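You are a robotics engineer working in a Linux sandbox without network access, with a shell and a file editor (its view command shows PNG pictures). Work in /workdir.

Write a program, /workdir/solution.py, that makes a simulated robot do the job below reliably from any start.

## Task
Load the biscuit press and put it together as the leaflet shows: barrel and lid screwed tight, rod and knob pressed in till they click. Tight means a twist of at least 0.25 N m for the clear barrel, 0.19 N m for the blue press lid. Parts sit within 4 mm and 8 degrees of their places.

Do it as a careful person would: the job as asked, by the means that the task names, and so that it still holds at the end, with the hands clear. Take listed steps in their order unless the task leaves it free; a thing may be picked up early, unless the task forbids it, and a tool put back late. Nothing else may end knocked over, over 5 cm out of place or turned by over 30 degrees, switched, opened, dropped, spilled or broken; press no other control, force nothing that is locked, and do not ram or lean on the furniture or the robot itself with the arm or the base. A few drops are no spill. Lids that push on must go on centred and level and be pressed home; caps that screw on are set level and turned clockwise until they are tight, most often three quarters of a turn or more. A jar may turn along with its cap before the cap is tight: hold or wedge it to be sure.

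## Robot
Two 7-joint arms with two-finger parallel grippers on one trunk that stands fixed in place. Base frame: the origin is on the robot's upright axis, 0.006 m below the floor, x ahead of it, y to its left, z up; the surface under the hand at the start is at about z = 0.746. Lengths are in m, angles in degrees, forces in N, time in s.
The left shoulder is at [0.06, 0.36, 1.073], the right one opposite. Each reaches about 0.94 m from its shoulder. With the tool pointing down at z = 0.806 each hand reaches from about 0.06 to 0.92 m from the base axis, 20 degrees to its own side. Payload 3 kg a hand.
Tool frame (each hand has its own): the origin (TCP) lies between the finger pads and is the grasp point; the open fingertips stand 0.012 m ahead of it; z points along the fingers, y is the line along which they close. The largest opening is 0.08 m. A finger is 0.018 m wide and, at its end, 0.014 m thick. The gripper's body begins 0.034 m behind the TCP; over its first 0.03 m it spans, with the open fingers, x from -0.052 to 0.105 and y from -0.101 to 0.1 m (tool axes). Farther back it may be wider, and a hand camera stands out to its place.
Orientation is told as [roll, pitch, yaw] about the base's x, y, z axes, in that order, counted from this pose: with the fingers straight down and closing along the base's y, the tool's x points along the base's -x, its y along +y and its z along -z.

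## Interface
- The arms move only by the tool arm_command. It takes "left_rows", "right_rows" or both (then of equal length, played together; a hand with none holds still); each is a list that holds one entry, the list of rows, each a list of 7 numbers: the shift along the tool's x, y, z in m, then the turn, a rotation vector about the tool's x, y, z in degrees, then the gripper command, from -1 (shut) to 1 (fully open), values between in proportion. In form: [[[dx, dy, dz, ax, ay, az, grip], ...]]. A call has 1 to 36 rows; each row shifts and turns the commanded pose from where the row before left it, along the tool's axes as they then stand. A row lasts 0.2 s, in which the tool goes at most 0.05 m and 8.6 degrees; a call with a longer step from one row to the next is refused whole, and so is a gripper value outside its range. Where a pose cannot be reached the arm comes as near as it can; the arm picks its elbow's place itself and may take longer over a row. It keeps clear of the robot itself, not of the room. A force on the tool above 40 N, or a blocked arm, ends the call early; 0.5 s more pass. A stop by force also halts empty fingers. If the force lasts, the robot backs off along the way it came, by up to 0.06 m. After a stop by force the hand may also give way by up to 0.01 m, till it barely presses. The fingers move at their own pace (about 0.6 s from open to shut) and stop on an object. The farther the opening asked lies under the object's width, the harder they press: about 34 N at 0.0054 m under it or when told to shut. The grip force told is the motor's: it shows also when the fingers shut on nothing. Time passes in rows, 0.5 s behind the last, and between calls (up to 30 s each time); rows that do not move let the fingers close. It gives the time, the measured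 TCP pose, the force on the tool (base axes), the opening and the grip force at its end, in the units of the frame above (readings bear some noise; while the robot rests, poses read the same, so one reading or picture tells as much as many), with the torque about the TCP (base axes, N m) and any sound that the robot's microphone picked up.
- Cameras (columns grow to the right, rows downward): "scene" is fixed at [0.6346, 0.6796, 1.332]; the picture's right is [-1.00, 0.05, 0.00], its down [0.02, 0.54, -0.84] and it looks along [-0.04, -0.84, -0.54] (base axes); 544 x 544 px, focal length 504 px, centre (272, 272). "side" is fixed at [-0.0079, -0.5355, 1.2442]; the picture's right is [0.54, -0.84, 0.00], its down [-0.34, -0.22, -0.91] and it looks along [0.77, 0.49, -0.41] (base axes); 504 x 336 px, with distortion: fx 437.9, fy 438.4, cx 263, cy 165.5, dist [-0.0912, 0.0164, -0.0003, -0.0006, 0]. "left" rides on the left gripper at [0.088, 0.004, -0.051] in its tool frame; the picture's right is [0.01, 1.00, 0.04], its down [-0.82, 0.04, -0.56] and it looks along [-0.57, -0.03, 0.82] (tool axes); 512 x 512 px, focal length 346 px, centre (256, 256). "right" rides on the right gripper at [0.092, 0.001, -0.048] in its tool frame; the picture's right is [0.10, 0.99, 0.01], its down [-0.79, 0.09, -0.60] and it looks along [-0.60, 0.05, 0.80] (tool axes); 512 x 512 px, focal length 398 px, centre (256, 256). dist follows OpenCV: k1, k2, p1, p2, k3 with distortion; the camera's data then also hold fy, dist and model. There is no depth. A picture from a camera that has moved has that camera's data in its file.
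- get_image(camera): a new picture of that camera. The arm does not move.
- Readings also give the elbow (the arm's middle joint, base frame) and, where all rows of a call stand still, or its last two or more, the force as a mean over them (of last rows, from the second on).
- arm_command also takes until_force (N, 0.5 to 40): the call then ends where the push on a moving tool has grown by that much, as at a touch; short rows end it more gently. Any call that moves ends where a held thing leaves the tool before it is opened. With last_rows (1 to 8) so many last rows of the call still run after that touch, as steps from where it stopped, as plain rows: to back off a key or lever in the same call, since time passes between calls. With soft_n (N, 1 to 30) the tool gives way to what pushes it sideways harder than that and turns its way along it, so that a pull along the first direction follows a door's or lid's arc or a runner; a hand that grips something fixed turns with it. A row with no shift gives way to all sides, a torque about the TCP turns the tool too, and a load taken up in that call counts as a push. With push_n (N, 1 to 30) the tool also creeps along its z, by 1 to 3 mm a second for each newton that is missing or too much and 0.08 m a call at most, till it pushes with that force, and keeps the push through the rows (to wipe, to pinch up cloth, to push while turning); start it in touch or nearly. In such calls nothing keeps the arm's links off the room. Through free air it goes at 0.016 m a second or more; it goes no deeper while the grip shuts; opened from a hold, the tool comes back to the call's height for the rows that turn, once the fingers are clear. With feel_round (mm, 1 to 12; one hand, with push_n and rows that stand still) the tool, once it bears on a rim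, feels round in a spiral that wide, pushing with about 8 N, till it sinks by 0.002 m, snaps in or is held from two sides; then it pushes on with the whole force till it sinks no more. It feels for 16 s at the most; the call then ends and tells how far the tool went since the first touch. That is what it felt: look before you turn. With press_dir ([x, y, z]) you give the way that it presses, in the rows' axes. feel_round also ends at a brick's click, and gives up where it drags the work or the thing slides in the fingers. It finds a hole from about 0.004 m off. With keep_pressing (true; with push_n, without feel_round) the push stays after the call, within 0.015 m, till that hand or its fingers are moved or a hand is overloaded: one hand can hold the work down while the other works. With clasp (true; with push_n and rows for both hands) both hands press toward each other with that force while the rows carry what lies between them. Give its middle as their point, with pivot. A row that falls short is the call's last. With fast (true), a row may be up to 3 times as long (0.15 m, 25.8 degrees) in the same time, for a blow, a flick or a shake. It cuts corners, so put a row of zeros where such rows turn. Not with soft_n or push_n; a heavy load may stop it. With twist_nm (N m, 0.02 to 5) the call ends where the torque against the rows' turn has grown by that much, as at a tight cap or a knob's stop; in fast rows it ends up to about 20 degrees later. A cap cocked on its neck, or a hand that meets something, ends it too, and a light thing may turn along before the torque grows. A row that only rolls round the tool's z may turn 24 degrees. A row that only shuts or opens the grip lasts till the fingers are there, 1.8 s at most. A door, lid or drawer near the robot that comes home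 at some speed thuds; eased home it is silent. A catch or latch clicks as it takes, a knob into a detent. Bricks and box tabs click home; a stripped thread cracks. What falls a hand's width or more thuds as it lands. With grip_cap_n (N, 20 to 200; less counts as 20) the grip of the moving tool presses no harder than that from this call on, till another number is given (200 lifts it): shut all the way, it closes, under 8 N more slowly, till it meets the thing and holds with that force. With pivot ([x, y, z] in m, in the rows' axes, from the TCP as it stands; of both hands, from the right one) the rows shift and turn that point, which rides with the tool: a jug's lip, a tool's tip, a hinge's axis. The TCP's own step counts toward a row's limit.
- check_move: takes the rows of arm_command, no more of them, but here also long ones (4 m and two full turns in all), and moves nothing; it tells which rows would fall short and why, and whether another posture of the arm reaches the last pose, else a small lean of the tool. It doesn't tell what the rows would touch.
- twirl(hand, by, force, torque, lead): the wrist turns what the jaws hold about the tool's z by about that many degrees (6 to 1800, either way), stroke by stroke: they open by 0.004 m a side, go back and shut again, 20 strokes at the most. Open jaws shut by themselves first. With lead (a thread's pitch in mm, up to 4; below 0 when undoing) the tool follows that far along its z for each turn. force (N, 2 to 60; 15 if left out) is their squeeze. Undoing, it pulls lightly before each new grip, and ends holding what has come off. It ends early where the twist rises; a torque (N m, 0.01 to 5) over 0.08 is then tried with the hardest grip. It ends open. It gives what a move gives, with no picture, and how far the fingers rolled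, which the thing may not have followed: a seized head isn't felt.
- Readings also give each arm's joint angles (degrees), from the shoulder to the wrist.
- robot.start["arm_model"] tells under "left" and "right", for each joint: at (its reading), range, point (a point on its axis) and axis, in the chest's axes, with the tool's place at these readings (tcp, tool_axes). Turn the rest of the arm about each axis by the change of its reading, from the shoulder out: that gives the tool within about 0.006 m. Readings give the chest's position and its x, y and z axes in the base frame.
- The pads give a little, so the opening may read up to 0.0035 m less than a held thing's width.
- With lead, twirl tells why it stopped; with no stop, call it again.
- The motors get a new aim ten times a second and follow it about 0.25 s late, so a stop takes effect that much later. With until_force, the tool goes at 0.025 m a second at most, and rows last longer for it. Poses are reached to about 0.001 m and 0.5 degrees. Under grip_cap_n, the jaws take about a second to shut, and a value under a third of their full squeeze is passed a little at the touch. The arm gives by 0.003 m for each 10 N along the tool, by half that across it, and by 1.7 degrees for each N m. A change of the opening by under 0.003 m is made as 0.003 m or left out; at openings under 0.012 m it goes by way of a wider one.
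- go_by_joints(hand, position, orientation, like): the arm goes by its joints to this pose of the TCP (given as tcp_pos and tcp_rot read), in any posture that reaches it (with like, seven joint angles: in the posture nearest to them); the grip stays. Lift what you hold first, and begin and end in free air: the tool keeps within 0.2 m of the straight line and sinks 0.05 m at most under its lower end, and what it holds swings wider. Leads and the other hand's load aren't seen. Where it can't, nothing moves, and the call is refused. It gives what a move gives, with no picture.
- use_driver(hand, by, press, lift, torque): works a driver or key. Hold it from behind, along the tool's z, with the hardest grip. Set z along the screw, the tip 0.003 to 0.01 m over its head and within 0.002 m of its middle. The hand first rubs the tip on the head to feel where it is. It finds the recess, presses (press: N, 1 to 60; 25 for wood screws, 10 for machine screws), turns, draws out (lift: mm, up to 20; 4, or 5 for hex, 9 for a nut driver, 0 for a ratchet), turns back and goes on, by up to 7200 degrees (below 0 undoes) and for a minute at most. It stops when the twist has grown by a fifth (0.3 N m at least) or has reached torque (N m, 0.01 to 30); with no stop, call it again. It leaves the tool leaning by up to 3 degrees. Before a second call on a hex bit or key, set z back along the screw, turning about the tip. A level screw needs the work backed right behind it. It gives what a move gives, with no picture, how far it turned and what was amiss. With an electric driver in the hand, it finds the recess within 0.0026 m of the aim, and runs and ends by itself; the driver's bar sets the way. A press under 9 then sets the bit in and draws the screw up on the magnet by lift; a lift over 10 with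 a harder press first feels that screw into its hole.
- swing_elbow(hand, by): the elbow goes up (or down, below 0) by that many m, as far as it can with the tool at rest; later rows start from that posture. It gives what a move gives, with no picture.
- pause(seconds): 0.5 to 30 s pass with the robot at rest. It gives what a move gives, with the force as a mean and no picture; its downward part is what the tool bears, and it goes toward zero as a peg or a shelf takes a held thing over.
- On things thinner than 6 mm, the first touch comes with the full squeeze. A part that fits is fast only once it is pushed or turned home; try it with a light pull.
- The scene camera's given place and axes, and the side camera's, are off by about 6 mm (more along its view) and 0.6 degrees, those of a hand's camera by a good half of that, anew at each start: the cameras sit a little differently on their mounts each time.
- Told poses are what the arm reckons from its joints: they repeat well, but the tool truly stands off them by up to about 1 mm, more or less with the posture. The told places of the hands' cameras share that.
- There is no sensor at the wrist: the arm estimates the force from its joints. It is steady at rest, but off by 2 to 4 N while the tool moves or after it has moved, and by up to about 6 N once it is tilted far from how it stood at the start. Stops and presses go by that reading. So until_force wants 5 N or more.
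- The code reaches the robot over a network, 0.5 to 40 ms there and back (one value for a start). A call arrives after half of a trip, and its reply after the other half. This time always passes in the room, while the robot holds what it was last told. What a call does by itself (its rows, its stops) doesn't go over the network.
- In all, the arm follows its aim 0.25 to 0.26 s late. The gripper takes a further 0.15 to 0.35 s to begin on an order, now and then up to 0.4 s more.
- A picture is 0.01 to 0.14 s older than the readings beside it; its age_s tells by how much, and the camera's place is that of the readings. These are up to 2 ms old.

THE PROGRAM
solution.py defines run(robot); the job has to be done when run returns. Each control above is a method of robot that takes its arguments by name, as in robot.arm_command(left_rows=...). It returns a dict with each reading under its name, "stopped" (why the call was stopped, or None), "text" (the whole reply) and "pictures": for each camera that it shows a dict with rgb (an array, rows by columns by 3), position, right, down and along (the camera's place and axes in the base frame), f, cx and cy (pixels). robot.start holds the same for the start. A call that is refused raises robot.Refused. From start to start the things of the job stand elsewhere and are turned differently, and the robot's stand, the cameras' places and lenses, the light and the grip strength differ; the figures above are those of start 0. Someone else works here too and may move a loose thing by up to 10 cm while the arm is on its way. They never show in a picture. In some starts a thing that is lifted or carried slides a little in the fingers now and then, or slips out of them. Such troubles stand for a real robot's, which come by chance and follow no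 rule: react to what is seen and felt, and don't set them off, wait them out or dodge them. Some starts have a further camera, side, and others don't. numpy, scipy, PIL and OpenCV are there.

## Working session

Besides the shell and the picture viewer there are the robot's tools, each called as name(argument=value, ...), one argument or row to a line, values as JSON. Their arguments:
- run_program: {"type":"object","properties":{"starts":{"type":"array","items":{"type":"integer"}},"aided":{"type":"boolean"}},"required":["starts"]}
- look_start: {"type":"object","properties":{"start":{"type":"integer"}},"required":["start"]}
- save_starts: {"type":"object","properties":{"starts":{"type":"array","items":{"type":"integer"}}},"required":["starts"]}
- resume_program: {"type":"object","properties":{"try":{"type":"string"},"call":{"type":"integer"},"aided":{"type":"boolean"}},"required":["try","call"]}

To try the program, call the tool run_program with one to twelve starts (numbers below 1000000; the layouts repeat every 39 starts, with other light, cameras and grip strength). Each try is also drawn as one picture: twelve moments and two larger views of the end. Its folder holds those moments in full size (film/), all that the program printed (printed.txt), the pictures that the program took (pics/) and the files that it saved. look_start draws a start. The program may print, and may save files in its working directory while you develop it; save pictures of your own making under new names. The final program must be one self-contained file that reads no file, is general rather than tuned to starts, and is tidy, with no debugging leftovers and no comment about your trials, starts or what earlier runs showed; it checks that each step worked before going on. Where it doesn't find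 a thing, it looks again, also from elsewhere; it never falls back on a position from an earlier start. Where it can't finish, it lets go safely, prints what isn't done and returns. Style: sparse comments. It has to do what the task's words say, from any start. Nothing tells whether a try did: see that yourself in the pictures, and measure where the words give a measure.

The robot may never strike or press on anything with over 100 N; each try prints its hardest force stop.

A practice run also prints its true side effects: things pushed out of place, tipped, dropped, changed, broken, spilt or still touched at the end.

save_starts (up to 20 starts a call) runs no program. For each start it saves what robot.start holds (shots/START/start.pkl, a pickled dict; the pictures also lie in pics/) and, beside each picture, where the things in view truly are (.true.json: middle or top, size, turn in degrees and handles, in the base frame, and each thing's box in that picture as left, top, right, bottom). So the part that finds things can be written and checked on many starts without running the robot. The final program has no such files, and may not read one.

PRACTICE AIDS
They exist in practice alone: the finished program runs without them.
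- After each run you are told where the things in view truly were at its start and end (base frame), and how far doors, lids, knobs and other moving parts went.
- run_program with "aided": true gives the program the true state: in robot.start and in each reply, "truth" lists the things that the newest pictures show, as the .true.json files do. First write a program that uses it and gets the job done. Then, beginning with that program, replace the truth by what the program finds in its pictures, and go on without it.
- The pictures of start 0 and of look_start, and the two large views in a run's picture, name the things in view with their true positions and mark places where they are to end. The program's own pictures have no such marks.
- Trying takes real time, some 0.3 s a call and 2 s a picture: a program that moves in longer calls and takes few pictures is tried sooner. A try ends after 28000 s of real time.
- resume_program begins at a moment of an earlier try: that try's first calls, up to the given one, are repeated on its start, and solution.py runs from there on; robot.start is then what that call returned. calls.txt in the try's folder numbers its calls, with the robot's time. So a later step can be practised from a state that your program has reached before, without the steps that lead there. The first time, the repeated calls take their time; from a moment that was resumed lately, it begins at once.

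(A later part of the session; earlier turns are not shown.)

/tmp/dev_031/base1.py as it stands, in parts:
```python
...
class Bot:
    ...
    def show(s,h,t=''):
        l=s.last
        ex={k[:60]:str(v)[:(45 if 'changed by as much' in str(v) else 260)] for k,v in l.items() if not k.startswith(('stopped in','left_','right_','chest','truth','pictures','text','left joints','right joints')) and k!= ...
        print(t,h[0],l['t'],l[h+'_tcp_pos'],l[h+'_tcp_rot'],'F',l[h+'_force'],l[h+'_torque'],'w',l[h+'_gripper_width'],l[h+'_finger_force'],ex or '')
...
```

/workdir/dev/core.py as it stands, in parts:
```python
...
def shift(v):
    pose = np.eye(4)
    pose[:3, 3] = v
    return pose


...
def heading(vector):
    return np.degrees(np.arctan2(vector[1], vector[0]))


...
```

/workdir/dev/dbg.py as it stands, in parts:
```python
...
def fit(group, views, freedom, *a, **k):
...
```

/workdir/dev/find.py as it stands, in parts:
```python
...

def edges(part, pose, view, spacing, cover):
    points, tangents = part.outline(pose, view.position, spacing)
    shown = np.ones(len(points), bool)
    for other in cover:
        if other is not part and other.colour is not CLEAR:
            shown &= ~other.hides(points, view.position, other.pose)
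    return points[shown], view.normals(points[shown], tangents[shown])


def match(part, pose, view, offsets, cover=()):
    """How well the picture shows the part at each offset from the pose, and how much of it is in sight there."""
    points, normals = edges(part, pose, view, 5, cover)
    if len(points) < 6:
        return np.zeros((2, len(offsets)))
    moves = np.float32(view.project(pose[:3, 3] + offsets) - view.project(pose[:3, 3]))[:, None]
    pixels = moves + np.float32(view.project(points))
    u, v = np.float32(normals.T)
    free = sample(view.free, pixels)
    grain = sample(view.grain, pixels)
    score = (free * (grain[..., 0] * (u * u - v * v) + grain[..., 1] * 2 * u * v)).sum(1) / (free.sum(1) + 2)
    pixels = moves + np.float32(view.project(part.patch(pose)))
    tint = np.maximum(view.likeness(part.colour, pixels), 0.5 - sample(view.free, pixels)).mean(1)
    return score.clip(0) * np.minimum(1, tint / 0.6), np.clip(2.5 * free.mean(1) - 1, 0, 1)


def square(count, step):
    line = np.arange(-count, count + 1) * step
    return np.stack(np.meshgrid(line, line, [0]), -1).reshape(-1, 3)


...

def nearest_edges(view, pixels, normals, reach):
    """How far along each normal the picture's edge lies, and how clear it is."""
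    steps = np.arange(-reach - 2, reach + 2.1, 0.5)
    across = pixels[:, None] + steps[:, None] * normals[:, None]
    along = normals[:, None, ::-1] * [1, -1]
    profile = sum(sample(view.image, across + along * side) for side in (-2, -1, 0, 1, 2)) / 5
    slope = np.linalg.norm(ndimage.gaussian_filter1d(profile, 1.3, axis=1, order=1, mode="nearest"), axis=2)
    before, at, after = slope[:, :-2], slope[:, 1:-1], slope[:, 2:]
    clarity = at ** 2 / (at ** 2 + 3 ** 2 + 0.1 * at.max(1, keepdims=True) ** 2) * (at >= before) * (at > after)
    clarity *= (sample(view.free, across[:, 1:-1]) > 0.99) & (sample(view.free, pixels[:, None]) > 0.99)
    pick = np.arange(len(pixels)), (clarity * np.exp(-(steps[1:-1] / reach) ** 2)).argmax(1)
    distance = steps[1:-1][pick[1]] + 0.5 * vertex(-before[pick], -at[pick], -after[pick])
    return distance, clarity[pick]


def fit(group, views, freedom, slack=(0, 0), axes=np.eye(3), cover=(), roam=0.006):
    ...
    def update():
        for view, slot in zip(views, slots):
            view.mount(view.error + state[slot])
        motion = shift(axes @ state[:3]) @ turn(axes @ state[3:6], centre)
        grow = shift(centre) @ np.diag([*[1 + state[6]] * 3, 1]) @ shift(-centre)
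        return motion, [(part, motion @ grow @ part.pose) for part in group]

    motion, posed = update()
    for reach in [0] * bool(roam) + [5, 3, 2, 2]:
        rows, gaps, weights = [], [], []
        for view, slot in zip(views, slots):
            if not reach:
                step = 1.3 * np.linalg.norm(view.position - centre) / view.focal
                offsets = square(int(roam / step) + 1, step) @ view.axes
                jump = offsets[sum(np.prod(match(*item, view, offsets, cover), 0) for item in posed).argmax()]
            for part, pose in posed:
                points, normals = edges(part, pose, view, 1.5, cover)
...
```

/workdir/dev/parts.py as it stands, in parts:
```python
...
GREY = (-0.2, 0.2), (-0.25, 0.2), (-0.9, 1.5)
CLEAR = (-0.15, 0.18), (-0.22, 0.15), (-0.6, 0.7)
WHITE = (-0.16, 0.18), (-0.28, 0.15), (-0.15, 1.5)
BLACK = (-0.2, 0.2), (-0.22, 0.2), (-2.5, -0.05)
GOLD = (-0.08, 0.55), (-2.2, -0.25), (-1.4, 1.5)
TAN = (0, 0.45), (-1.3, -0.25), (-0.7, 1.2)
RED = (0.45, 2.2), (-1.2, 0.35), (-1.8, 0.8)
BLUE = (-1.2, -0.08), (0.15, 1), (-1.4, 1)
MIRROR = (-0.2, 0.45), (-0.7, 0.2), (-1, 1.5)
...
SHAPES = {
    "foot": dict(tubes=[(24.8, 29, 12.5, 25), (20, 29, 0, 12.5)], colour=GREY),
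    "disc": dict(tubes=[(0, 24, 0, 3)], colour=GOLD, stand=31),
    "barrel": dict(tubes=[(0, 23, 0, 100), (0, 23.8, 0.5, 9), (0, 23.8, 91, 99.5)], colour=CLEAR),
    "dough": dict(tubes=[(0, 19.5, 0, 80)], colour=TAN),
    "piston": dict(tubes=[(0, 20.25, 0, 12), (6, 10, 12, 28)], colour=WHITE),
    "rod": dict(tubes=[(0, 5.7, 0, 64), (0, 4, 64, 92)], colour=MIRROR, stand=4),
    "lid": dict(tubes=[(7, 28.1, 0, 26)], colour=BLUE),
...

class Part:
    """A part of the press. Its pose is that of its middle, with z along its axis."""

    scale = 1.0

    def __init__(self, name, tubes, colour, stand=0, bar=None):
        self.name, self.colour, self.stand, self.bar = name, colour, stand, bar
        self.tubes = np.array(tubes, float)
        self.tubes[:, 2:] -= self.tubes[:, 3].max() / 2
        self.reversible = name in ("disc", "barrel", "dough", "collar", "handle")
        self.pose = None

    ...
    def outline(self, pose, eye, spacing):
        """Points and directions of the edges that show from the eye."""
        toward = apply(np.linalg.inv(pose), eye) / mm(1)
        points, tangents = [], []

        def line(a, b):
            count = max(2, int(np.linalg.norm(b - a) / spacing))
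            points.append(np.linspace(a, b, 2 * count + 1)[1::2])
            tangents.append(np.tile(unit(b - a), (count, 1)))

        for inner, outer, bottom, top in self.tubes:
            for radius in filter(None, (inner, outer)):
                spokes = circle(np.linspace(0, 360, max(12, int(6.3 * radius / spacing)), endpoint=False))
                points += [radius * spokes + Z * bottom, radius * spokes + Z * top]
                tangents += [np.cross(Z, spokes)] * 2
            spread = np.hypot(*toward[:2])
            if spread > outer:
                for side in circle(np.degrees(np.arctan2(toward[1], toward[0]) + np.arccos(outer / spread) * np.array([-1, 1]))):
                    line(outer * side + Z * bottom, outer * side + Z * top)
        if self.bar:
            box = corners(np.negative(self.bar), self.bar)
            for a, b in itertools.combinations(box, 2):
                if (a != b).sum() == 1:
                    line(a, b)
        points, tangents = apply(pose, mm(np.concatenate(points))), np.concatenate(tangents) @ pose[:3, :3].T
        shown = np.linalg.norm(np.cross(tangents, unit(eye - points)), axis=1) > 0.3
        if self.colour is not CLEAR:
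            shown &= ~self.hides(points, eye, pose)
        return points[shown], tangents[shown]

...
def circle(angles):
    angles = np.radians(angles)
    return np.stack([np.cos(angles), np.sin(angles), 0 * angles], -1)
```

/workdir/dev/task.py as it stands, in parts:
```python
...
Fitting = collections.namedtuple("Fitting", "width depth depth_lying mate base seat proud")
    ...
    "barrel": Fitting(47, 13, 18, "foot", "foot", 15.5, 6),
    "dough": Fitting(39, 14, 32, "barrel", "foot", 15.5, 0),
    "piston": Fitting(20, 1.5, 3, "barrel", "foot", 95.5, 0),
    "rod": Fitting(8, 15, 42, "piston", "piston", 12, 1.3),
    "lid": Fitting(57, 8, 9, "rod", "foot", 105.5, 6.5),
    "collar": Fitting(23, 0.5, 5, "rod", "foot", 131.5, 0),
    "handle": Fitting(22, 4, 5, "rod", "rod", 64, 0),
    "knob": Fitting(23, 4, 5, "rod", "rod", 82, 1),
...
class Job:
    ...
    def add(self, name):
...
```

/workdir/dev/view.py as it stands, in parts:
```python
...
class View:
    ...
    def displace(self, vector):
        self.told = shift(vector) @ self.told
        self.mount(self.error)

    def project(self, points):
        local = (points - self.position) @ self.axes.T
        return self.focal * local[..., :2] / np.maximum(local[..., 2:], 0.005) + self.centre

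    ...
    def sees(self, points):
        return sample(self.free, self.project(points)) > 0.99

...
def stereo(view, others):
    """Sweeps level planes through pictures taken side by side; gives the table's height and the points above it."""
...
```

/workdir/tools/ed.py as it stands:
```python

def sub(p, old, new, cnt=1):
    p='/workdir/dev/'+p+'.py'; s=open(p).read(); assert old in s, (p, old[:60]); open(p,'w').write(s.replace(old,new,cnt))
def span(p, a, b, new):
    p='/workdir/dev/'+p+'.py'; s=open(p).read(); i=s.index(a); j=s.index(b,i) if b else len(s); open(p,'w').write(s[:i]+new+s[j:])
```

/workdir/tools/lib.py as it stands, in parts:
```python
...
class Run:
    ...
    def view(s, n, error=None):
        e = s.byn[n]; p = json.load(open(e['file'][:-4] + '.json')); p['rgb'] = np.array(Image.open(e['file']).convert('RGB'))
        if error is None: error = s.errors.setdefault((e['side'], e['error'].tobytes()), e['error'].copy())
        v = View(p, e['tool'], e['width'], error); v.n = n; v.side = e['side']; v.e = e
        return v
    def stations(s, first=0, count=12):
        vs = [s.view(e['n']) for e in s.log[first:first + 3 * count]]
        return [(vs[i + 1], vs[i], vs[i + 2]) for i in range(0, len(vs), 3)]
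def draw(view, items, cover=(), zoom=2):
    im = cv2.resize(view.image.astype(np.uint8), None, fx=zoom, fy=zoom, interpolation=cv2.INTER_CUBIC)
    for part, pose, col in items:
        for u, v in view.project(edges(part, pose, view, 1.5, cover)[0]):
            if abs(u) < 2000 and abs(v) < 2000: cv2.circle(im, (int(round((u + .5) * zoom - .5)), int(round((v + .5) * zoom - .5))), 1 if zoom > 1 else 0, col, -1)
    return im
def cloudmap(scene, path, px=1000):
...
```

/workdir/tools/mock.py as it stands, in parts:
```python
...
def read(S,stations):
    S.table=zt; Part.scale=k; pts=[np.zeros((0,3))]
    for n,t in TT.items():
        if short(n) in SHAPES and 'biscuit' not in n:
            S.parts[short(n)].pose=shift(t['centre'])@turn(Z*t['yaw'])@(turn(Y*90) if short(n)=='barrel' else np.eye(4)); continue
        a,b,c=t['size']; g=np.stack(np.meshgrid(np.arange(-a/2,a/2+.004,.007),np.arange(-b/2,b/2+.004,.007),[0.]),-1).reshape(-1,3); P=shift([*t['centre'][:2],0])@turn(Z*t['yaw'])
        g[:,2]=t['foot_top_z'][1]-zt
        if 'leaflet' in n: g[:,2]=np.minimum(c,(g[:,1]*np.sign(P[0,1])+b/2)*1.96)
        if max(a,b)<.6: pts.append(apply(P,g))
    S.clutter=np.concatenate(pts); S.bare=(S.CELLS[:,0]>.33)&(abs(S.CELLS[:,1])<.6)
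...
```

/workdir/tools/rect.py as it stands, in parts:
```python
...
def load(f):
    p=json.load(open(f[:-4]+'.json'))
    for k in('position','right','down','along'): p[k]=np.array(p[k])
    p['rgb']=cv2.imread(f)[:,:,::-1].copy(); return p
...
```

```bash
cd /workdir && grep "fit \(sight\|check\|enters\)\|trials\|STEP" runs/033_start140/trace.txt | cut -c1-130 | sed 's/  fit //; s/ rot [-0-9.]*//; s/ \[[0-9, ]*\] moved/ mv/' | tail -62; grep -c "sink/nudge" runs/033_start140/trace.txt
```

```text
STEP 0 look over the table
STEP 73 stand the foot
STEP 118 lay in the star disc
sight foot mv [-0.0 0.0 -0.0] err [0.0 1.2 0.2] tilt 0  score 0.67
sight disc mv [-0.6 0.0 2.4] err [-0.2 0.2 2.5] tilt 0  score 0.59
   trials 0.59 0.49 0.73 0.28 0.24 0.48 0.12 0.16 0.14 0.30 0.16 0.44
check disc mv [-0.0 -0.2 -0.6] err [-1.0 -0.0 -0.1] tilt 0  score 0.57
STEP 143 set in the barrel
sight foot mv [0.0 -0.1 0.0] err [0.0 1.5 0.2] tilt 0  score 0.69
sight barrel mv [-0.4 0.6 1.8] err [-0.1 -0.0 2.2] tilt 0  score 0.55
   trials 0.55 0.32 0.43 0.42 0.39 0.43 0.28 0.30 0.21 0.23 0.21 0.28
check barrel mv [0.8 -0.4 -0.5] err [0.8 1.1 -0.5] tilt 0  score 0.55
STEP 189 screw the barrel tight
STEP 253 load the dough
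sight barrel mv [1.2 -1.0 0.2] err [-0.0 0.5 0.6] tilt 0  score 0.62
sight dough mv [1.5 -1.9 0.9] err [0.8 -1.7 -0.3] tilt 0  score 0.46
   trials 0.46 0.40 0.44 0.47 0.23 0.49 0.18 0.23 0.25 0.28 0.30 0.27
check dough mv [1.1 0.4 0.0] err [0.0 0.9 0.1] tilt 0  score 0.74
STEP 288 put in the piston
sight barrel mv [-2.0 1.1 -0.6] err [-1.6 1.5 -0.0] tilt 0  score 0.56
sight piston mv [1.4 0.3 1.7] err [1.8 0.1 2.1] tilt 0  score 0.60
   trials 0.60 0.51 0.41 0.45 0.16 0.42 0.31 0.27 0.20 0.41 0.32 0.23
check piston mv [-0.1 0.0 0.4] err [-0.8 0.5 -0.3] tilt 0  score 0.49
STEP 319 set in the rod
sight piston mv [-0.1 0.1 1.5] err [-1.1 1.0 1.2] tilt 0  score 0.50
sight rod mv [1.5 -0.1 0.2] err [1.7 0.2 0.6] tilt 0  score 0.60
   trials 0.60 0.60 0.27 0.34 0.29 0.27 0.17 0.16 0.20 0.20 0.06 0.34
enters_hub piston mv [0.3 -0.4 0.3] err [-0.7 0.5 1.4] tilt 0  score 0.34
check rod mv [0.9 -0.1 -0.5] err [-0.1 1.8 0.8] tilt 0  score 0.42
STEP 352 click the rod home
STEP 370 set on the lid
sight rod mv [1.0 0.3 0.3] err [0.2 0.7 1.4] tilt 0  score 0.41
sight lid mv [-0.0 -0.1 0.1] err [-0.1 -0.0 -0.7] tilt 0  score 0.76
   trials 0.76 0.73 0.47 0.75 0.73 0.31 0.00 0.08 0.07 0.00 0.03 0.08
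check lid mv [-0.3 -2.2 -0.2] err [-0.0 0.5 -0.5] tilt 0  score 0.53
STEP 422 screw the lid tight
STEP 494 slip on the collar
sight rod mv [0.2 0.4 0.1] err [-0.9 -0.4 1.5] tilt 0  score 0.30
sight collar mv [1.4 -0.9 -0.1] err [0.7 -0.5 0.1] tilt 0  score 0.75
   trials 0.75 0.68 0.81 0.75 0.75 0.81 0.00 0.00 0.02 0.00 0.00 0.00
check collar mv [-0.7 0.3 0.4] err [-0.6 -0.1 -0.5] tilt 0  score 0.64
STEP 527 slip on the handle
sight rod mv [0.3 0.5 -0.2] err [-0.4 1.0 1.2] tilt 0  score 0.29
sight handle mv [1.8 0.6 0.1] err [2.2 0.2 -0.3] tilt 0  score 0.67
   trials 0.67 0.21 0.12 0.70 0.19 0.21 0.32 0.14 0.09 0.33 0.15 0.10
check handle mv [1.7 -0.5 0.9] err [0.3 1.5 0.3] tilt 0  score 0.71
STEP 563 set on the knob
sight rod mv [0.1 -0.6 -0.3] err [-0.7 0.8 1.0] tilt 0  score 0.28
sight knob mv [1.5 -1.0 -1.4] err [1.2 -1.0 -0.2] tilt 0  score 0.60
   trials 0.60 0.28 0.72 0.00 0.00 0.51 0.02 0.08 0.03 0.00 0.00 0.00
check knob mv [0.3 0.0 -2.8] err [-0.4 0.8 -2.6] tilt 0  score 0.42
STEP 594 click the knob home
5
```

```bash
cd /workdir && cat > tools/show.py <<'E'
exec(open('/workdir/tools/lib.py').read())
def side(r, f):
    """views of fit f, displaced as in the run"""
    vs=[]
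    for n in f['views']:
        v=r.view(n); Part.scale=v.e['k']
        for g in r.fits:
            if g['who']=='fit_press' and g['views']==[n] and g['freedom'][0]==0: v.displace(-g['result'][0][:3,3])
        vs.append(v)
    return vs
def crop(v, items, at, zoom=5, half=(150,250)):
    u,w=(v.project(at)*zoom).astype(int); im=np.pad(draw(v,items,zoom=zoom),((600,600),(600,600),(0,0)))
    return im[600+w-half[1]:600+w+half[1],600+u-half[0]:600+u+half[0]][::-1,::-1]
def P(name,pose=None):
    p=Part(name,**SHAPES[name]); p.pose=pose; return p
E
cat > /tmp/a.py <<'E'
exec(open('/workdir/tools/show.py').read())
r=Run('033_start139'); f=[f for f in r.fits if f['who']=='sight' and 'barrel' in f['group']][0]; g=[g for g in r.fits if g['who']=='sight' and g['views']==f['views']][0]
b=P('barrel',f['result'][0]@f['group']['barrel']); ft=P('foot',g['result'][0]@g['group']['foot'])
vs=side(r,f); at=b.centre-Z*0.005
Image.fromarray(np.hstack([crop(v,it,at,5,(250,520)) for v,it in [(vs[0],[(b,b.pose,(255,0,0))]),(vs[2],[]),(vs[2],[(b,b.pose,(255,0,0))])]])).save('/tmp/v.png')
E
python3 /tmp/a.py
```

```text
(no output)
```

View /tmp/v.png

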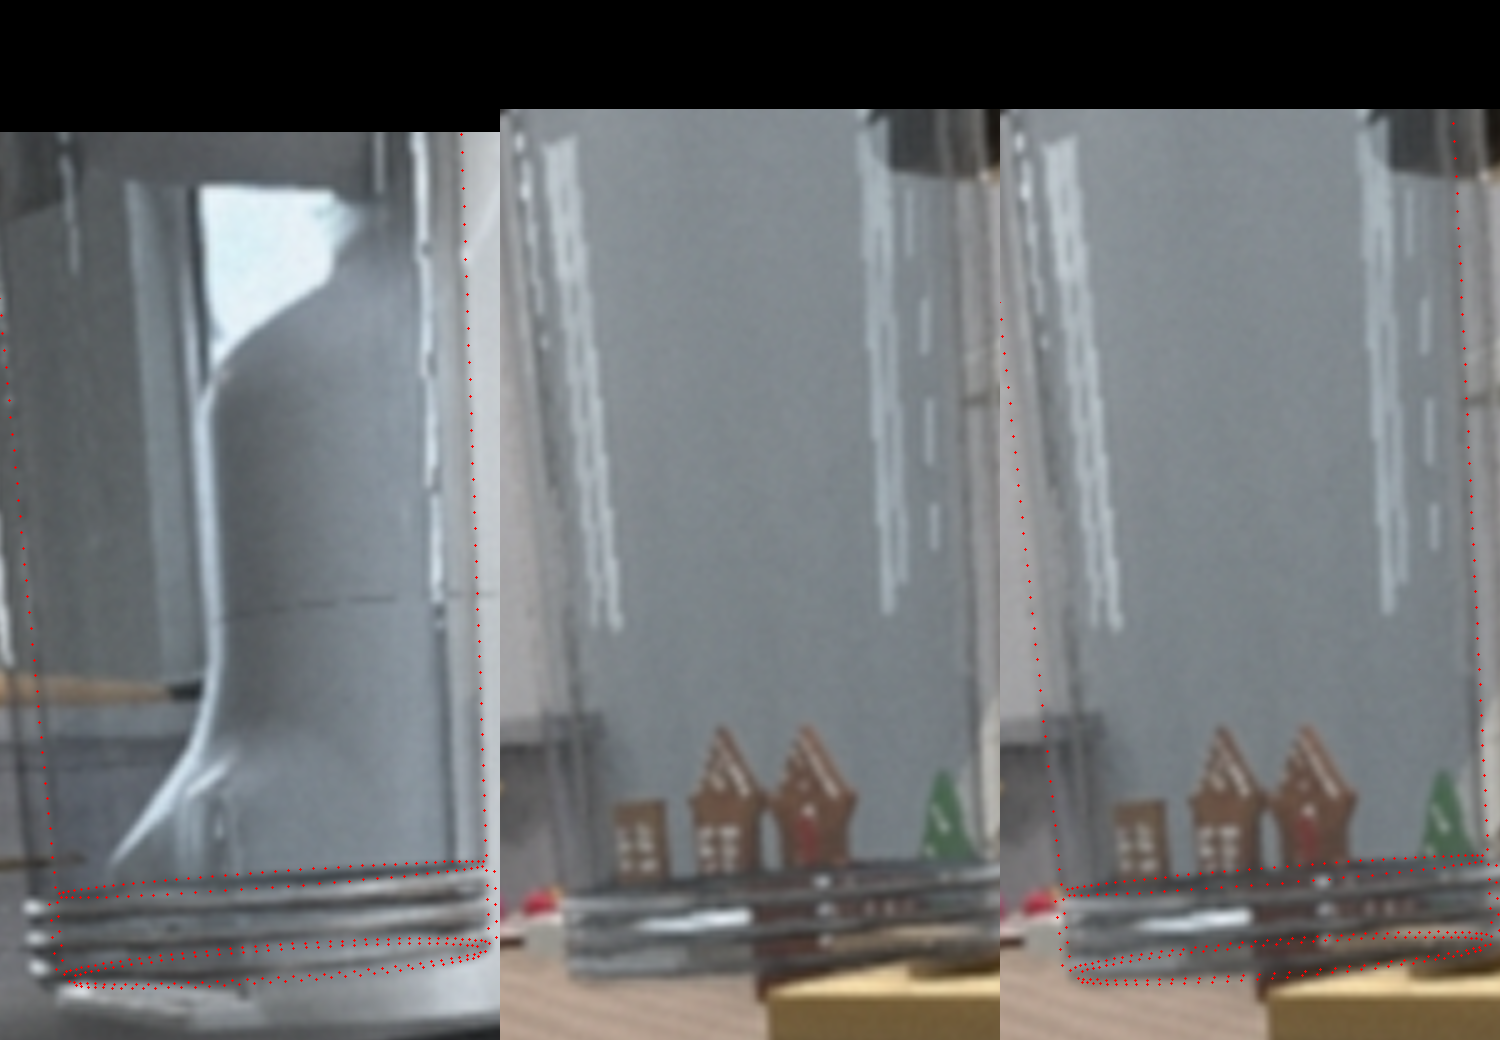

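```bash
cd /workdir && cat > /tmp/a.py <<'E'
exec(open('/workdir/tools/show.py').read())
r=Run('033_start140'); ims=[]
print({k:v['size'] for k,v in r.log[-1]['T'].items()})
for name in ('piston','lid','collar','handle','knob'):
    fs=[f for f in r.fits if f['who']=='sight' and name in f['group'] and name not in f['cover']]; f=max(fs,key=lambda f:f['result'][3]); g=[g for g in r.fits if g['who']=='sight' and g['views']==f['views']][0]
    vs=side(r,f); b=P(name,f['result'][0]@f['group'][name]); (m,mp),=g['group'].items(); m=P(m,g['result'][0]@mp)
    ims.append(crop(vs[1],[(b,b.pose,(255,0,0)),(m,m.pose,(0,255,0))],b.centre-Z*0.04,5,(150,480)))
Image.fromarray(np.hstack(ims)).save('/tmp/v.png')
E
python3 /tmp/a.py
```

```text
{'foot': [0.054, 0.054, 0.023], 'disc': [0.045, 0.045, 0.003], 'dough': [0.037, 0.037, 0.075], 'piston': [0.038, 0.038, 0.026], 'collar': [0.023, 0.023, 0.017], 'handle': [0.079, 0.021, 0.015], 'barrel': [0.045, 0.045, 0.094], 'rod': [0.011, 0.011, 0.086], 'lid': [0.054, 0.054, 0.024], 'knob': [0.023, 0.023, 0.018]}
```

View /tmp/v.png

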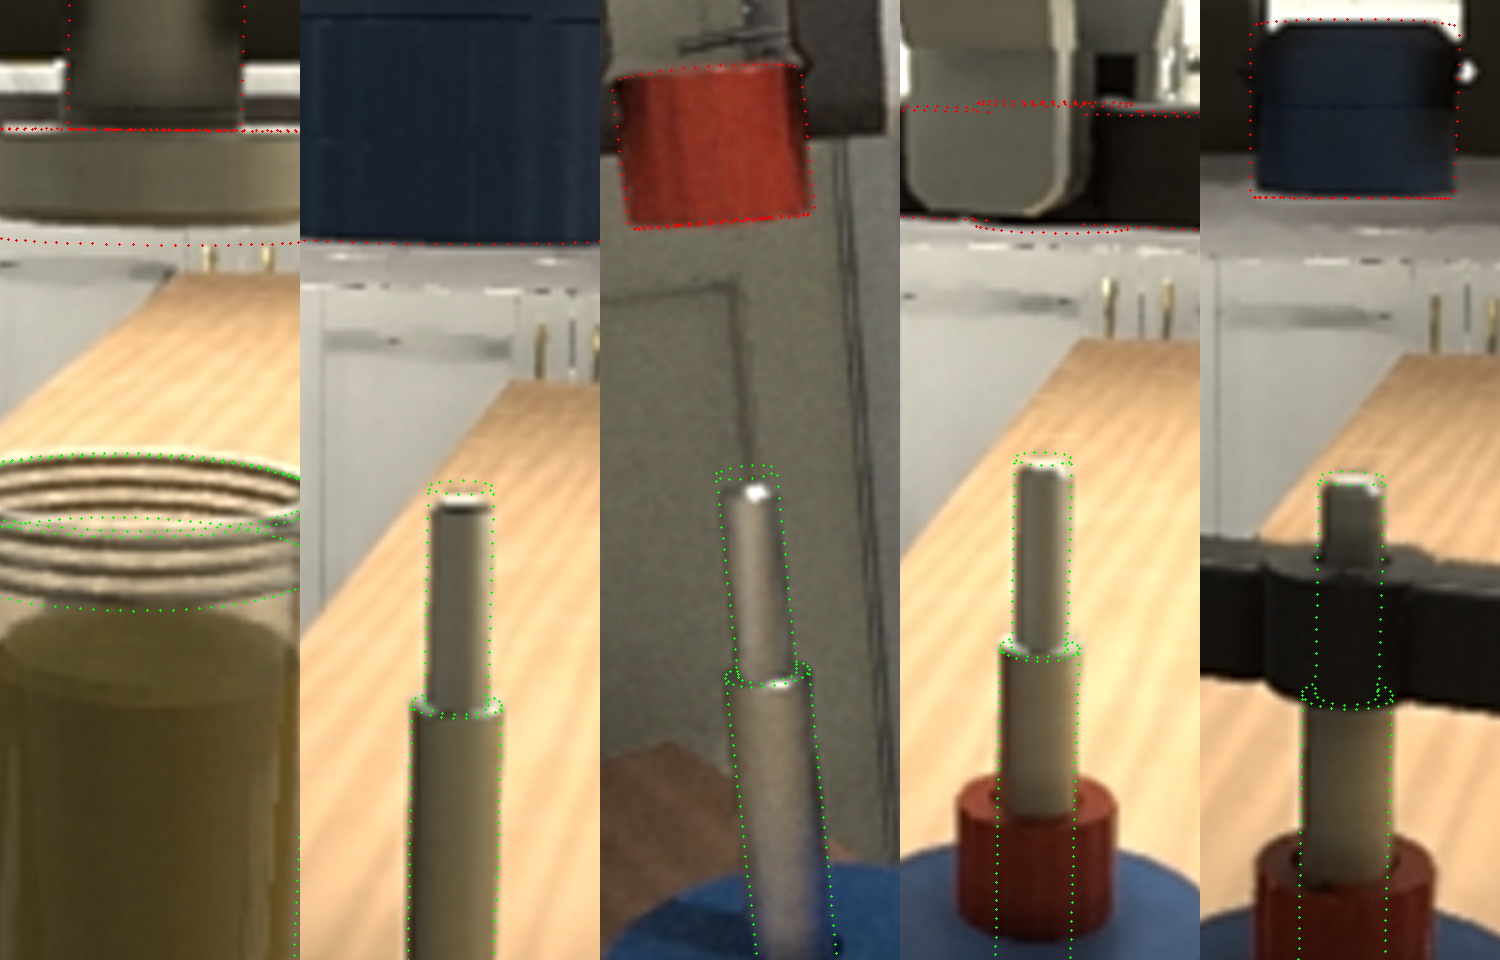

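```bash
cd /workdir && cat > /tmp/e.py <<'E'
exec(open('/workdir/tools/ed.py').read())
sub('find','''def nearest_edges(''','''def settle(part, views, poses, reach, heights, cover=()):
    """The pose that best matches all the views, up to reach sideways and by one of the heights from one of the poses."""
    offsets = (square(7, reach / 7) + np.multiply.outer(heights, Z)[:, None]).reshape(-1, 3)
    trust = 1 - 0.15 * np.tanh(np.linalg.norm(offsets, axis=1) / 0.008)
    found = []
    for rank, pose in enumerate(poses):
        scores = trust * 0.99 ** rank * sum(np.prod(match(part, pose, view, offsets, cover, 2.5), 0) for view in views)
        found.append((scores.max(), shift(offsets[scores.argmax()]) @ pose))
    return max(found, key=lambda item: item[0])[1]


def nearest_edges(''')
sub('find','def match(part, pose, view, offsets, cover=()):','def match(part, pose, view, offsets, cover=(), spacing=5):')
sub('find','edges(part, pose, view, 5, cover)','edges(part, pose, view, spacing, cover)')
sub('find','for reach in [0] * bool(roam) + [5, 3, 2, 2]:','for reach in [0, 5] * bool(roam) + [3, 2, 2]:')
sub('find',"np.clip(2.5 * free.mean(1) - 1, 0, 1)","np.clip(2 * free.mean(1) - 0.6, 0, 1)")
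sub('parts','''            if spread > outer:
                for side in circle(np.degrees(np.arctan2(toward[1], toward[0]) + np.arccos(outer / spread) * np.array([-1, 1]))):
                    line(outer * side + Z * bottom, outer * side + Z * top)''','''            for radius in (outer, inner * (self.colour is CLEAR)):
                if 0 < radius < spread:
                    for side in circle(heading(toward) + np.degrees(np.arccos(radius / spread)) * np.array([-1, 1])):
                        line(radius * side + Z * bottom, radius * side + Z * top)''')
sub('parts','(0, 20.25, 0, 12), (6, 10, 12, 28)','(0, 20.25, 0, 10), (6, 10, 10, 28)')
sub('parts','(0, 5.7, 0, 64), (0, 4, 64, 92)','(0, 5.5, 0, 66), (0, 4, 66, 92)')
E
python3 /tmp/e.py; cat > /tmp/a.py <<'E'
exec(open('/workdir/tools/show.py').read())
cv2.setNumThreads(1)
NOM=dict(foot=(58,25),dough=(39,80),handle=(84,16),barrel=(48,100),rod=(12,92),lid=(58,26),piston=(40.5,28))
def truek(r):
    T=r.log[-1]['T']; a=np.array([[T[n]['size'][0],T[n]['size'][2]] for n in NOM]).ravel(); b=np.ravel(list(NOM.values())); return 1000*a@b/(b@b)
for d in sorted(glob.glob('/workdir/runs/03[123]_*')):
    r=Run(os.path.basename(d)); T=r.log[-1]['T']; print(d[-12:],'k %.4f true %.4f'%(r.log[-1]['k'],truek(r)), 'table err %.1f'%(1000*(r.log[-1]['table']-T['foot']['foot_top_z'][0])))
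cases=collections.defaultdict(list)
for rn in ('033_start139','033_start140','033_start141'):
    r=Run(rn); k=truek(r); seen=set()
    for f in r.fits:
        (name,pose),*_=f['group'].items(); key=(name,tuple(f['views']))
        if f['who'] in('sight','check','locate') and key not in seen and all('file' in r.byn[n] for n in f['views']) and f['result'][3]>.28:
            seen.add(key); cases[name].append((k,side(r,f),f['result'][0]@pose,[P(n,p) for n,p in f['cover'].items() if n!=name]))
def score(name,tubes,bar=None):
    s=[]
    for k,vs,pose,cover in cases[name]:
        Part.scale=k; p=Part(name,**{**SHAPES[name],'tubes':tubes,**({'bar':bar} if bar else {})}); p.pose=pose
        for v in vs:
            p.pose=pose; ax=v.axes.T; p.pose=fit([p],[v],[.002,.002,0,0,0,.3,0],axes=ax,cover=cover,roam=.003).motion@pose
            pts,nr=edges(p,p.pose,v,1.5,cover); g,c=nearest_edges(v,v.project(pts),nr,3); s.append((c*np.exp(-(g/.6)**2)).sum()/max(1,v.sees(pts).sum()))
    return np.mean(s)
for name in sys.argv[1:]:
    tubes=[list(t) for t in SHAPES[name]['tubes']]; print(name,len(cases[name]),'%.3f'%score(name,tubes))
    for i,t in enumerate(tubes):
        for j in (0,1,3):
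            if t[j]==0: continue
            out=[]
            for d in (-1,-.6,-.3,0,.3,.6,1):
                tt=[list(x) for x in tubes]; tt[i][j]+=d
                if j==3:
                    for x in tt:
                        if x[2]==t[3]: x[2]+=d
                out.append(score(name,tt))
            print('  ',i,'iob t'[j+(j==3)],t[j],F(out,100,0),'best %+.1f'%(-1,-.6,-.3,0,.3,.6,1)[np.argmax(out)],flush=True)
E
python3 /tmp/a.py foot piston rod disc > /tmp/a.txt 2>&1 & python3 /tmp/a.py lid collar handle knob dough > /tmp/b.txt 2>&1; wait; cat /tmp/a.txt; tail -n +13 /tmp/b.txt
```

```text
031_start121 k 1.0181 true 1.0341 table err 0.6
031_start124 k 1.0236 true 1.0341 table err -0.6
031_start137 k 1.0214 true 1.0341 table err -0.3
031_start138 k 0.9467 true 0.9609 table err 0.3
032_start121 k 1.0219 true 1.0341 table err 0.6
032_start138 k 0.9407 true 0.9609 table err 0.3
032_start139 k 0.9658 true 0.9782 table err 0.6
032_start140 k 0.9291 true 0.9368 table err 0.5
033_start138 k 0.9493 true 0.9609 table err 0.3
033_start139 k 0.9625 true 0.9782 table err 0.8
033_start140 k 0.9295 true 0.9368 table err 0.5
033_start141 k 1.0484 true 1.0632 table err 0.7
foot 10 0.375
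   0 i 24.8 [39 40 39 37 36 34 32] best -0.6
   0 o 29 [30 36 39 37 34 31 29] best -0.3
   0 t 25 [33 36 38 37 35 32 37] best -0.3
   1 i 20 [36 36 36 37 38 37 36] best +0.3
   1 o 29 [33 35 38 37 35 32 32] best -0.3
   1 t 12.5 [40 34 35 37 38 36 32] best -1.0
piston 7 0.405
   0 o 20.25 [38 38 40 40 37 36 34] best +0.0
   0 t 10 [39 38 39 40 40 38 35] best +0.0
   1 i 6 [39 39 40 40 40 39 39] best +0.3
   1 o 10 [37 37 38 40 42 43 39] best +0.6
   1 t 28 [39 39 41 40 40 40 40] best -0.3
rod 9 0.339
   0 o 5.5 [26 27 28 34 43 40 30] best +0.3
   0 t 66 [34 34 34 34 34 34 34] best -0.6
   1 o 4 [30 34 36 34 31 30 28] best -0.3
   1 t 92 [34 34 34 34 34 34 34] best -1.0
disc 9 0.365
   0 o 24 [39 44 40 36 35 32 30] best -0.6
   0 t 3 [34 37 38 36 32 31 30] best -0.3
lid 3 0.485
   0 i 7 [49 51 50 48 48 47 47] best -0.6
   0 o 28.1 [41 48 50 48 46 45 38] best -0.3
   0 t 26 [42 47 50 48 43 39 39] best -0.3
collar 3 0.486
   0 i 6.7 [49 48 49 49 49 48 46] best -1.0
   0 o 12 [44 50 56 49 41 38 36] best -0.3
   0 t 18 [43 48 51 49 43 42 41] best -0.3
handle 3 0.334
   0 i 4.7 [33 33 33 33 33 33 33] best -1.0
   0 o 11 [31 33 34 33 33 32 31] best -0.3
   0 t 16 [34 34 34 33 33 32 31] best -1.0
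knob 3 0.339
   0 o 12 [33 37 44 34 31 30 26] best -0.3
   0 t 19 [36 39 38 34 33 31 31] best -0.6
dough 6 0.417
   0 o 19.5 [35 36 44 42 34 35 33] best -0.3
   0 t 80 [44 43 42 42 41 41 40] best -1.0
```

```bash
cd /workdir && for d in runs/03[123]_*; do echo $d $(grep -A6 "> screw.*barrel" $d/trace.txt | grep -m1 grip/jaws | sed 's/.* w /w /') $(grep SEAT $d/trace.txt | grep -o "barrel [^a-z]*"); done | grep barrel; cat > /tmp/e.py <<'E'
exec(open('/workdir/tools/ed.py').read())
span('parts','    "foot": dict(tubes','}\n\n\nclass Part','''    "foot": dict(tubes=[(24.3, 28.65, 12.5, 25), (20, 28.65, 0, 12.5)], colour=GREY),
    "disc": dict(tubes=[(0, 23.45, 0, 2.8)], colour=GOLD, stand=31),
    "barrel": dict(tubes=[(21, 23, 0, 100), (0, 23.8, 0.5, 9), (0, 23.8, 91, 99.5)], colour=CLEAR),
    "dough": dict(tubes=[(0, 19.3, 0, 79.5)], colour=TAN),
    "piston": dict(tubes=[(0, 20.1, 0, 10), (6.3, 10.4, 10, 28)], colour=WHITE),
    "rod": dict(tubes=[(0, 5.9, 0, 65.5), (0, 3.75, 65.5, 92)], colour=MIRROR, stand=4),
    "lid": dict(tubes=[(6.5, 27.8, 0, 25.8)], colour=BLUE),
    "collar": dict(tubes=[(6.5, 11.65, 0, 17.8)], colour=RED),
    "handle": dict(tubes=[(4.5, 10.7, 0, 15.8)], colour=BLACK, bar=(41.7, 8, 7)),
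    "knob": dict(tubes=[(0, 11.65, 0, 18.7)], colour=BLUE),
''')
sub('task','"dough": Fitting(39,','"dough": Fitting(38.5,')
sub('task','"rod", "rod", 64, 0)','"rod", "rod", 65.5, 0)')
sub('task','"piston", "piston", 12, 1.3)','"piston", "piston", 10.5, 1.3)')
E
python3 /tmp/e.py; cat >> tools/show.py <<'E'
cv2.setNumThreads(1)
NOM=dict(foot=(58,25),dough=(39,80),handle=(84,16),barrel=(48,100),rod=(12,92),lid=(58,26),piston=(40.5,28))
def truek(r):
    T=r.log[-1]['T']; a=np.array([[T[n]['size'][0],T[n]['size'][2]] for n in NOM if n in T]).ravel(); b=np.ravel([NOM[n] for n in NOM if n in T]); return 1000*a@b/(b@b)
E
cat > /tmp/a.py <<'E'
exec(open('/workdir/tools/show.py').read())
for rn in ('033_start140','031_start137'):
    r=Run(rn); k=truek(r); T=r.log[-1]['T']; print({n:F((np.array(t['foot_top_z'])-T['foot']['foot_top_z'][0])/k) for n,t in T.items()})
cases=[]
for rn in ('033_start139','033_start140','033_start141'):
    r=Run(rn); k=truek(r); seen=set()
    for f in r.fits:
        (name,pose),*_=f['group'].items(); key=(name,tuple(f['views']))
        if name=='barrel' and f['who'] in('sight','check') and key not in seen:
            seen.add(key); T=r.byn[f['views'][-1]]['T']; cases.append((k,side(r,f),pose,P('foot',f['cover']['foot'] if f['cover'] else r.byn[f['views'][-1]]['poses']['foot']),np.subtract(T['barrel']['centre'],T['foot']['centre']),f['who']+rn[-3:]))
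print([c[-1] for c in cases])
for tubes in ([(0,23,0,100),(0,23.8,.5,9),(0,23.8,91,99.5)],*[[(i,o,0,100),(0,23.8,.5,9),(0,23.8,91,99.5)] for i in (20.3,20.8) for o in (22.6,23)]):
    out=[]
    for k,vs,pose,ft,true,_ in cases:
        Part.scale=k; p=Part('barrel',tubes,CLEAR); fc=(fit([ft],vs,[.003,.003,.001,0,0,0,0],roam=.003).motion@ft.pose)[:3,3]
        p.pose=settle(p,vs,[pose],.004,np.arange(-3,4)/1000); res=fit([p],vs,[.002,.002,.002,.5,.5,0,0],roam=0); p.pose=res.motion@p.pose
        out.append(F((p.centre-fc-true)[:2])+'%.2f'%res.score)
    print(tubes[0][:2],*out)
E
python3 /tmp/a.py
```

```text
runs/031_start121 w 47.9 26.1 barrel [0 0 -0]180
runs/031_start124 w 49.3 35.2 barrel [0 0 1]180
runs/031_start137 w 49.6 36.1 barrel [0 0 0]
runs/031_start138 w 44.7 28.7 barrel [0 0 -0]180
runs/032_start140 w 45.0 44.1 barrel [0 0 -0]
runs/033_start140 w 43.5 43.9 barrel [0 0 -0]
runs/033_start141 w 51.0 42.1 barrel [0 0 -0]180
{'foot': '[0.0 25.6]', 'disc': '[12.8 14.9]', 'dough': '[14.9 95.0]', 'piston': '[95.0 123.8]', 'collar': '[131.3 149.4]', 'handle': '[174.0 190.0]', 'barrel': '[14.9 115.3]', 'rod': '[107.8 199.6]', 'lid': '[105.7 131.3]', 'knob': '[191.1 210.3]'}
{'foot': '[0.0 24.2]', 'disc': '[11.6 14.5]', 'dough': '[14.5 94.8]', 'piston': '[94.8 122.8]', 'collar': '[130.5 148.9]', 'handle': '[11.6 29.0]', 'barrel': '[14.5 115.1]', 'rod': '[106.4 199.2]', 'lid': '[104.4 130.5]', 'knob': '[0.0 18.4]'}
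['sight139', 'sight140', 'check140', 'sight140', 'sight140', 'sight141', 'check141', 'sight141', 'sight141']
(0, 23) [2.0 -0.9]0.55 [-0.1 -1.3]0.63 [0.5 0.4]0.56 [-0.6 0.6]0.51 [0.7 -0.5]0.38 [-0.8 -0.2]0.50 [0.7 0.3]0.52 [-0.8 -1.8]0.41 [-0.7 -1.9]0.34
(20.3, 22.6) [0.2 -2.2]0.53 [-0.4 -1.5]0.60 [0.7 0.2]0.54 [-0.5 1.4]0.51 [0.8 -0.3]0.38 [-1.7 0.7]0.46 [-0.0 -0.6]0.50 [-1.3 -0.7]0.36 [-1.2 -0.5]0.31
(20.3, 23) [2.0 -0.9]0.54 [-0.1 -1.3]0.61 [0.7 0.2]0.54 [-0.7 0.2]0.49 [0.7 -0.2]0.38 [-0.9 -0.0]0.47 [0.0 -0.7]0.51 [-1.0 -0.6]0.37 [-1.3 -0.6]0.32
(20.8, 22.6) [0.4 -2.3]0.53 [0.1 -0.4]0.62 [0.1 0.1]0.55 [0.1 0.0]0.50 [0.1 0.1]0.38 [-0.3 0.3]0.46 [0.2 -0.0]0.50 [-0.2 -0.9]0.35 [0.1 1.1]0.29
(20.8, 23) [1.3 -0.7]0.55 [0.1 -1.3]0.62 [0.2 0.2]0.55 [0.0 0.1]0.51 [0.2 0.1]0.39 [-0.6 0.6]0.47 [0.1 -0.0]0.51 [-0.4 -1.2]0.36 [-1.0 -1.5]0.32
```

```bash
cd /workdir && cat >> tools/show.py <<'E'
class Fake:
    def __init__(s,start): s.start=start
def job_at(r,call):
    L=pickle.load(open(r.dir+'/log.pkl','rb')); st=L[2][call]; job=Job(Fake(L[3])); job.rig.reply=st['reply']
    S = job.scene; Part.scale, S.table, S.clutter, S.bare = st['k'], st['table'], st['clutter'], st['bare']; S.press[:] = [S.parts[n] for n in st['press']]
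    for n, (pose, stand) in st['parts'].items(): S.parts[n].pose, S.parts[n].stand = pose, stand
    for a, d in zip(job.arms, st['arms']): a.__dict__.update(d); a.load = {S.parts[n]: g for n, g in d['load'].items()}
    return job
E
cat > /tmp/a.py <<'E'
exec(open('/workdir/tools/show.py').read())
ims=[]
for rn,c,box in (('033_start138',73,(130,620,560,1100)),('032_start121',141,(130,620,450,990))):
    j=job_at(Run(rn),c); cloudmap(j.scene,'/tmp/v.png',1400); ims.append(np.array(Image.open('/tmp/v.png'))[int(box[0]*1.4):int(box[1]*1.4),int(box[2]*1.4):int(box[3]*1.4)])
    print({n:F(p.centre,d=0) for n,p in j.parts.items() if n in('foot','barrel')})
Image.fromarray(np.hstack(ims)).save('/tmp/v.png')
E
python3 /tmp/a.py; grep -A3 "STEP 73" runs/033_start138/trace.txt | cut -c1-100;  grep -B8 -m1 FAILED runs/033_start138/trace.txt | cut -c1-150
```

```text
{'foot': '[823 -77 741]', 'barrel': '[694 -217 752]'}
{'foot': '[495 -0 746]', 'barrel': '[915 584 756]'}
STEP 73 stand the foot
  . 74 go/travel l 12 85 [415.1 167.7 759.1] [0 0 0] F [-0 0 1] Tz -0.04 -0.01 w 0.0 23.1  
  . 75 lower/trim l 18 88 [416.6 167.7 746.4] [-0 0 -0] F [-1 -0 2] Tz 0.03 -0.1 w 0.0 23.3 !! {'sto
  . 76 lower/nudge l 3 89 [416.7 167.7 746.3] [-0 0 -0] F [-2 1 10] Tz 0.01 -0.1 w 0.0 22.5  
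  . 78 touch_table/trim l 1 91 [415.4 168.5 759.3] [-0 0 -0] F [-0 1 -0] Tz -0.04 -0.12 w 0.0 23.0  
  . 79 park/travel l 12 94 [424.8 434.1 1097.1] [-0 20 -0] F [1 -1 1] Tz -0.05 -0.02 w 0.0 22.3  
 > pick 79 foot 
 < pick 79 TROUBLE there is no room to take the foot
 > pick 79 foot 
 < pick 79 TROUBLE there is no room to take the foot
 > pick 79 foot  
 < pick 79 TROUBLE there is no room to take the foot
FAILED 79 stand the foot Cramped('there is no room to take the foot') ['stand_foot', 'take', 'pick', 'choose_grasp']
```

View /tmp/v.png

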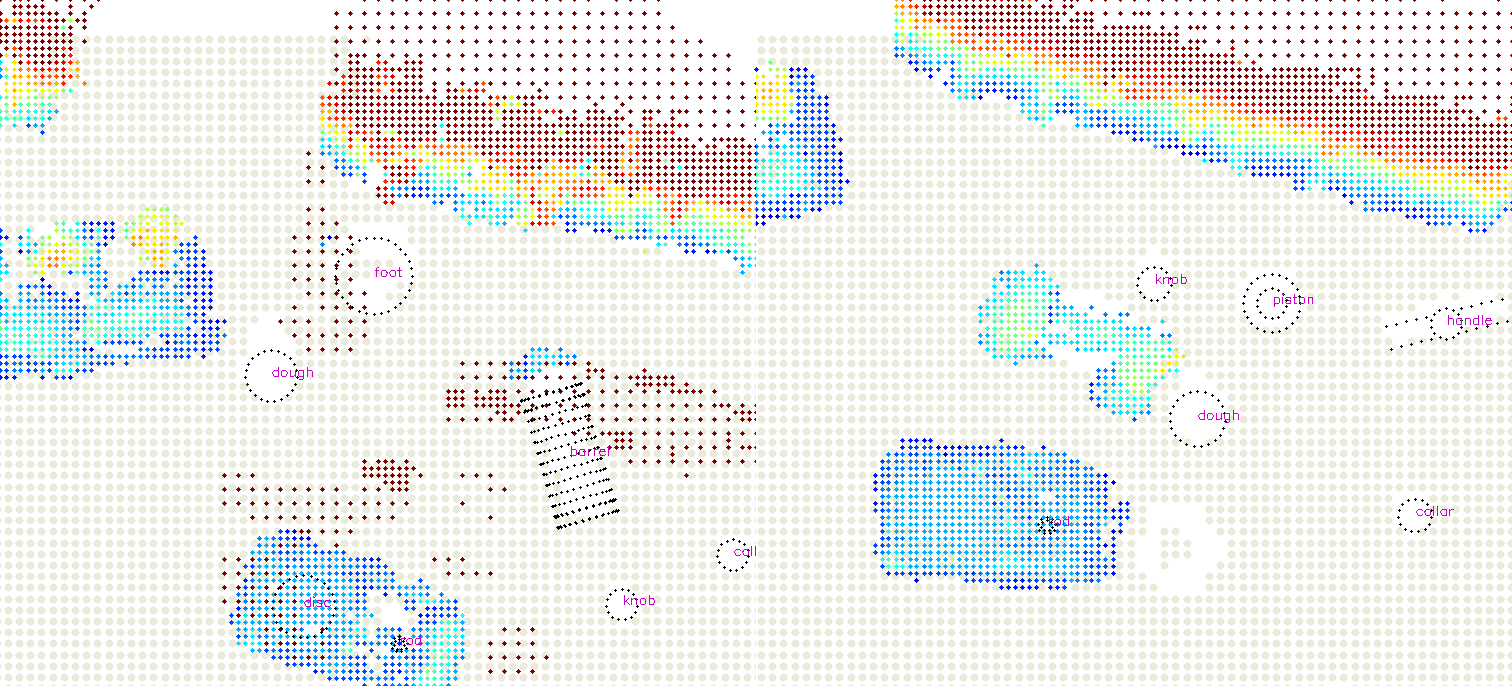

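```bash
cd /workdir && cat > /tmp/a.py <<'E'
exec(open('/workdir/tools/show.py').read())
ims=[]
for rn in ('033_start138','032_start138'):
    r=Run(rn); sts=r.stations(); out=[]
    for i,st in enumerate(sts):
        lv,p=stereo(st[0],st[1:]); m=(p[:,0]<.84)&(p[:,0]>.3)&(abs(p[:,1])<.6)&(p[:,2]>lv+.11); out.append(f'{i}:{lv*1000:.0f}/{m.sum()}'+(f'@{1000*np.median(p[m,2]-lv):.0f}' if m.sum()>200 else ''))
        if m.sum()>800 and rn[:3]=='033':
            im=st[0].image.astype(np.uint8).copy()
            for u,v in st[0].project(p[m]).astype(int): im[v,u]=(255,0,0)
            ims.append(im)
    print(*out)
Image.fromarray(np.hstack(ims[:3])).save('/tmp/v.png')
E
python3 /tmp/a.py
```

```text
0:717/0 1:725/0 2:730/0 3:719/0 4:727/0 5:729/0 6:728/0 7:729/0 8:710/6601@131 9:732/0 10:710/3 11:727/0
0:714/0 1:741/0 2:728/0 3:743/0 4:711/0 5:724/0 6:727/0 7:725/0 8:730/0 9:713/1437@124 10:710/0 11:728/0
```

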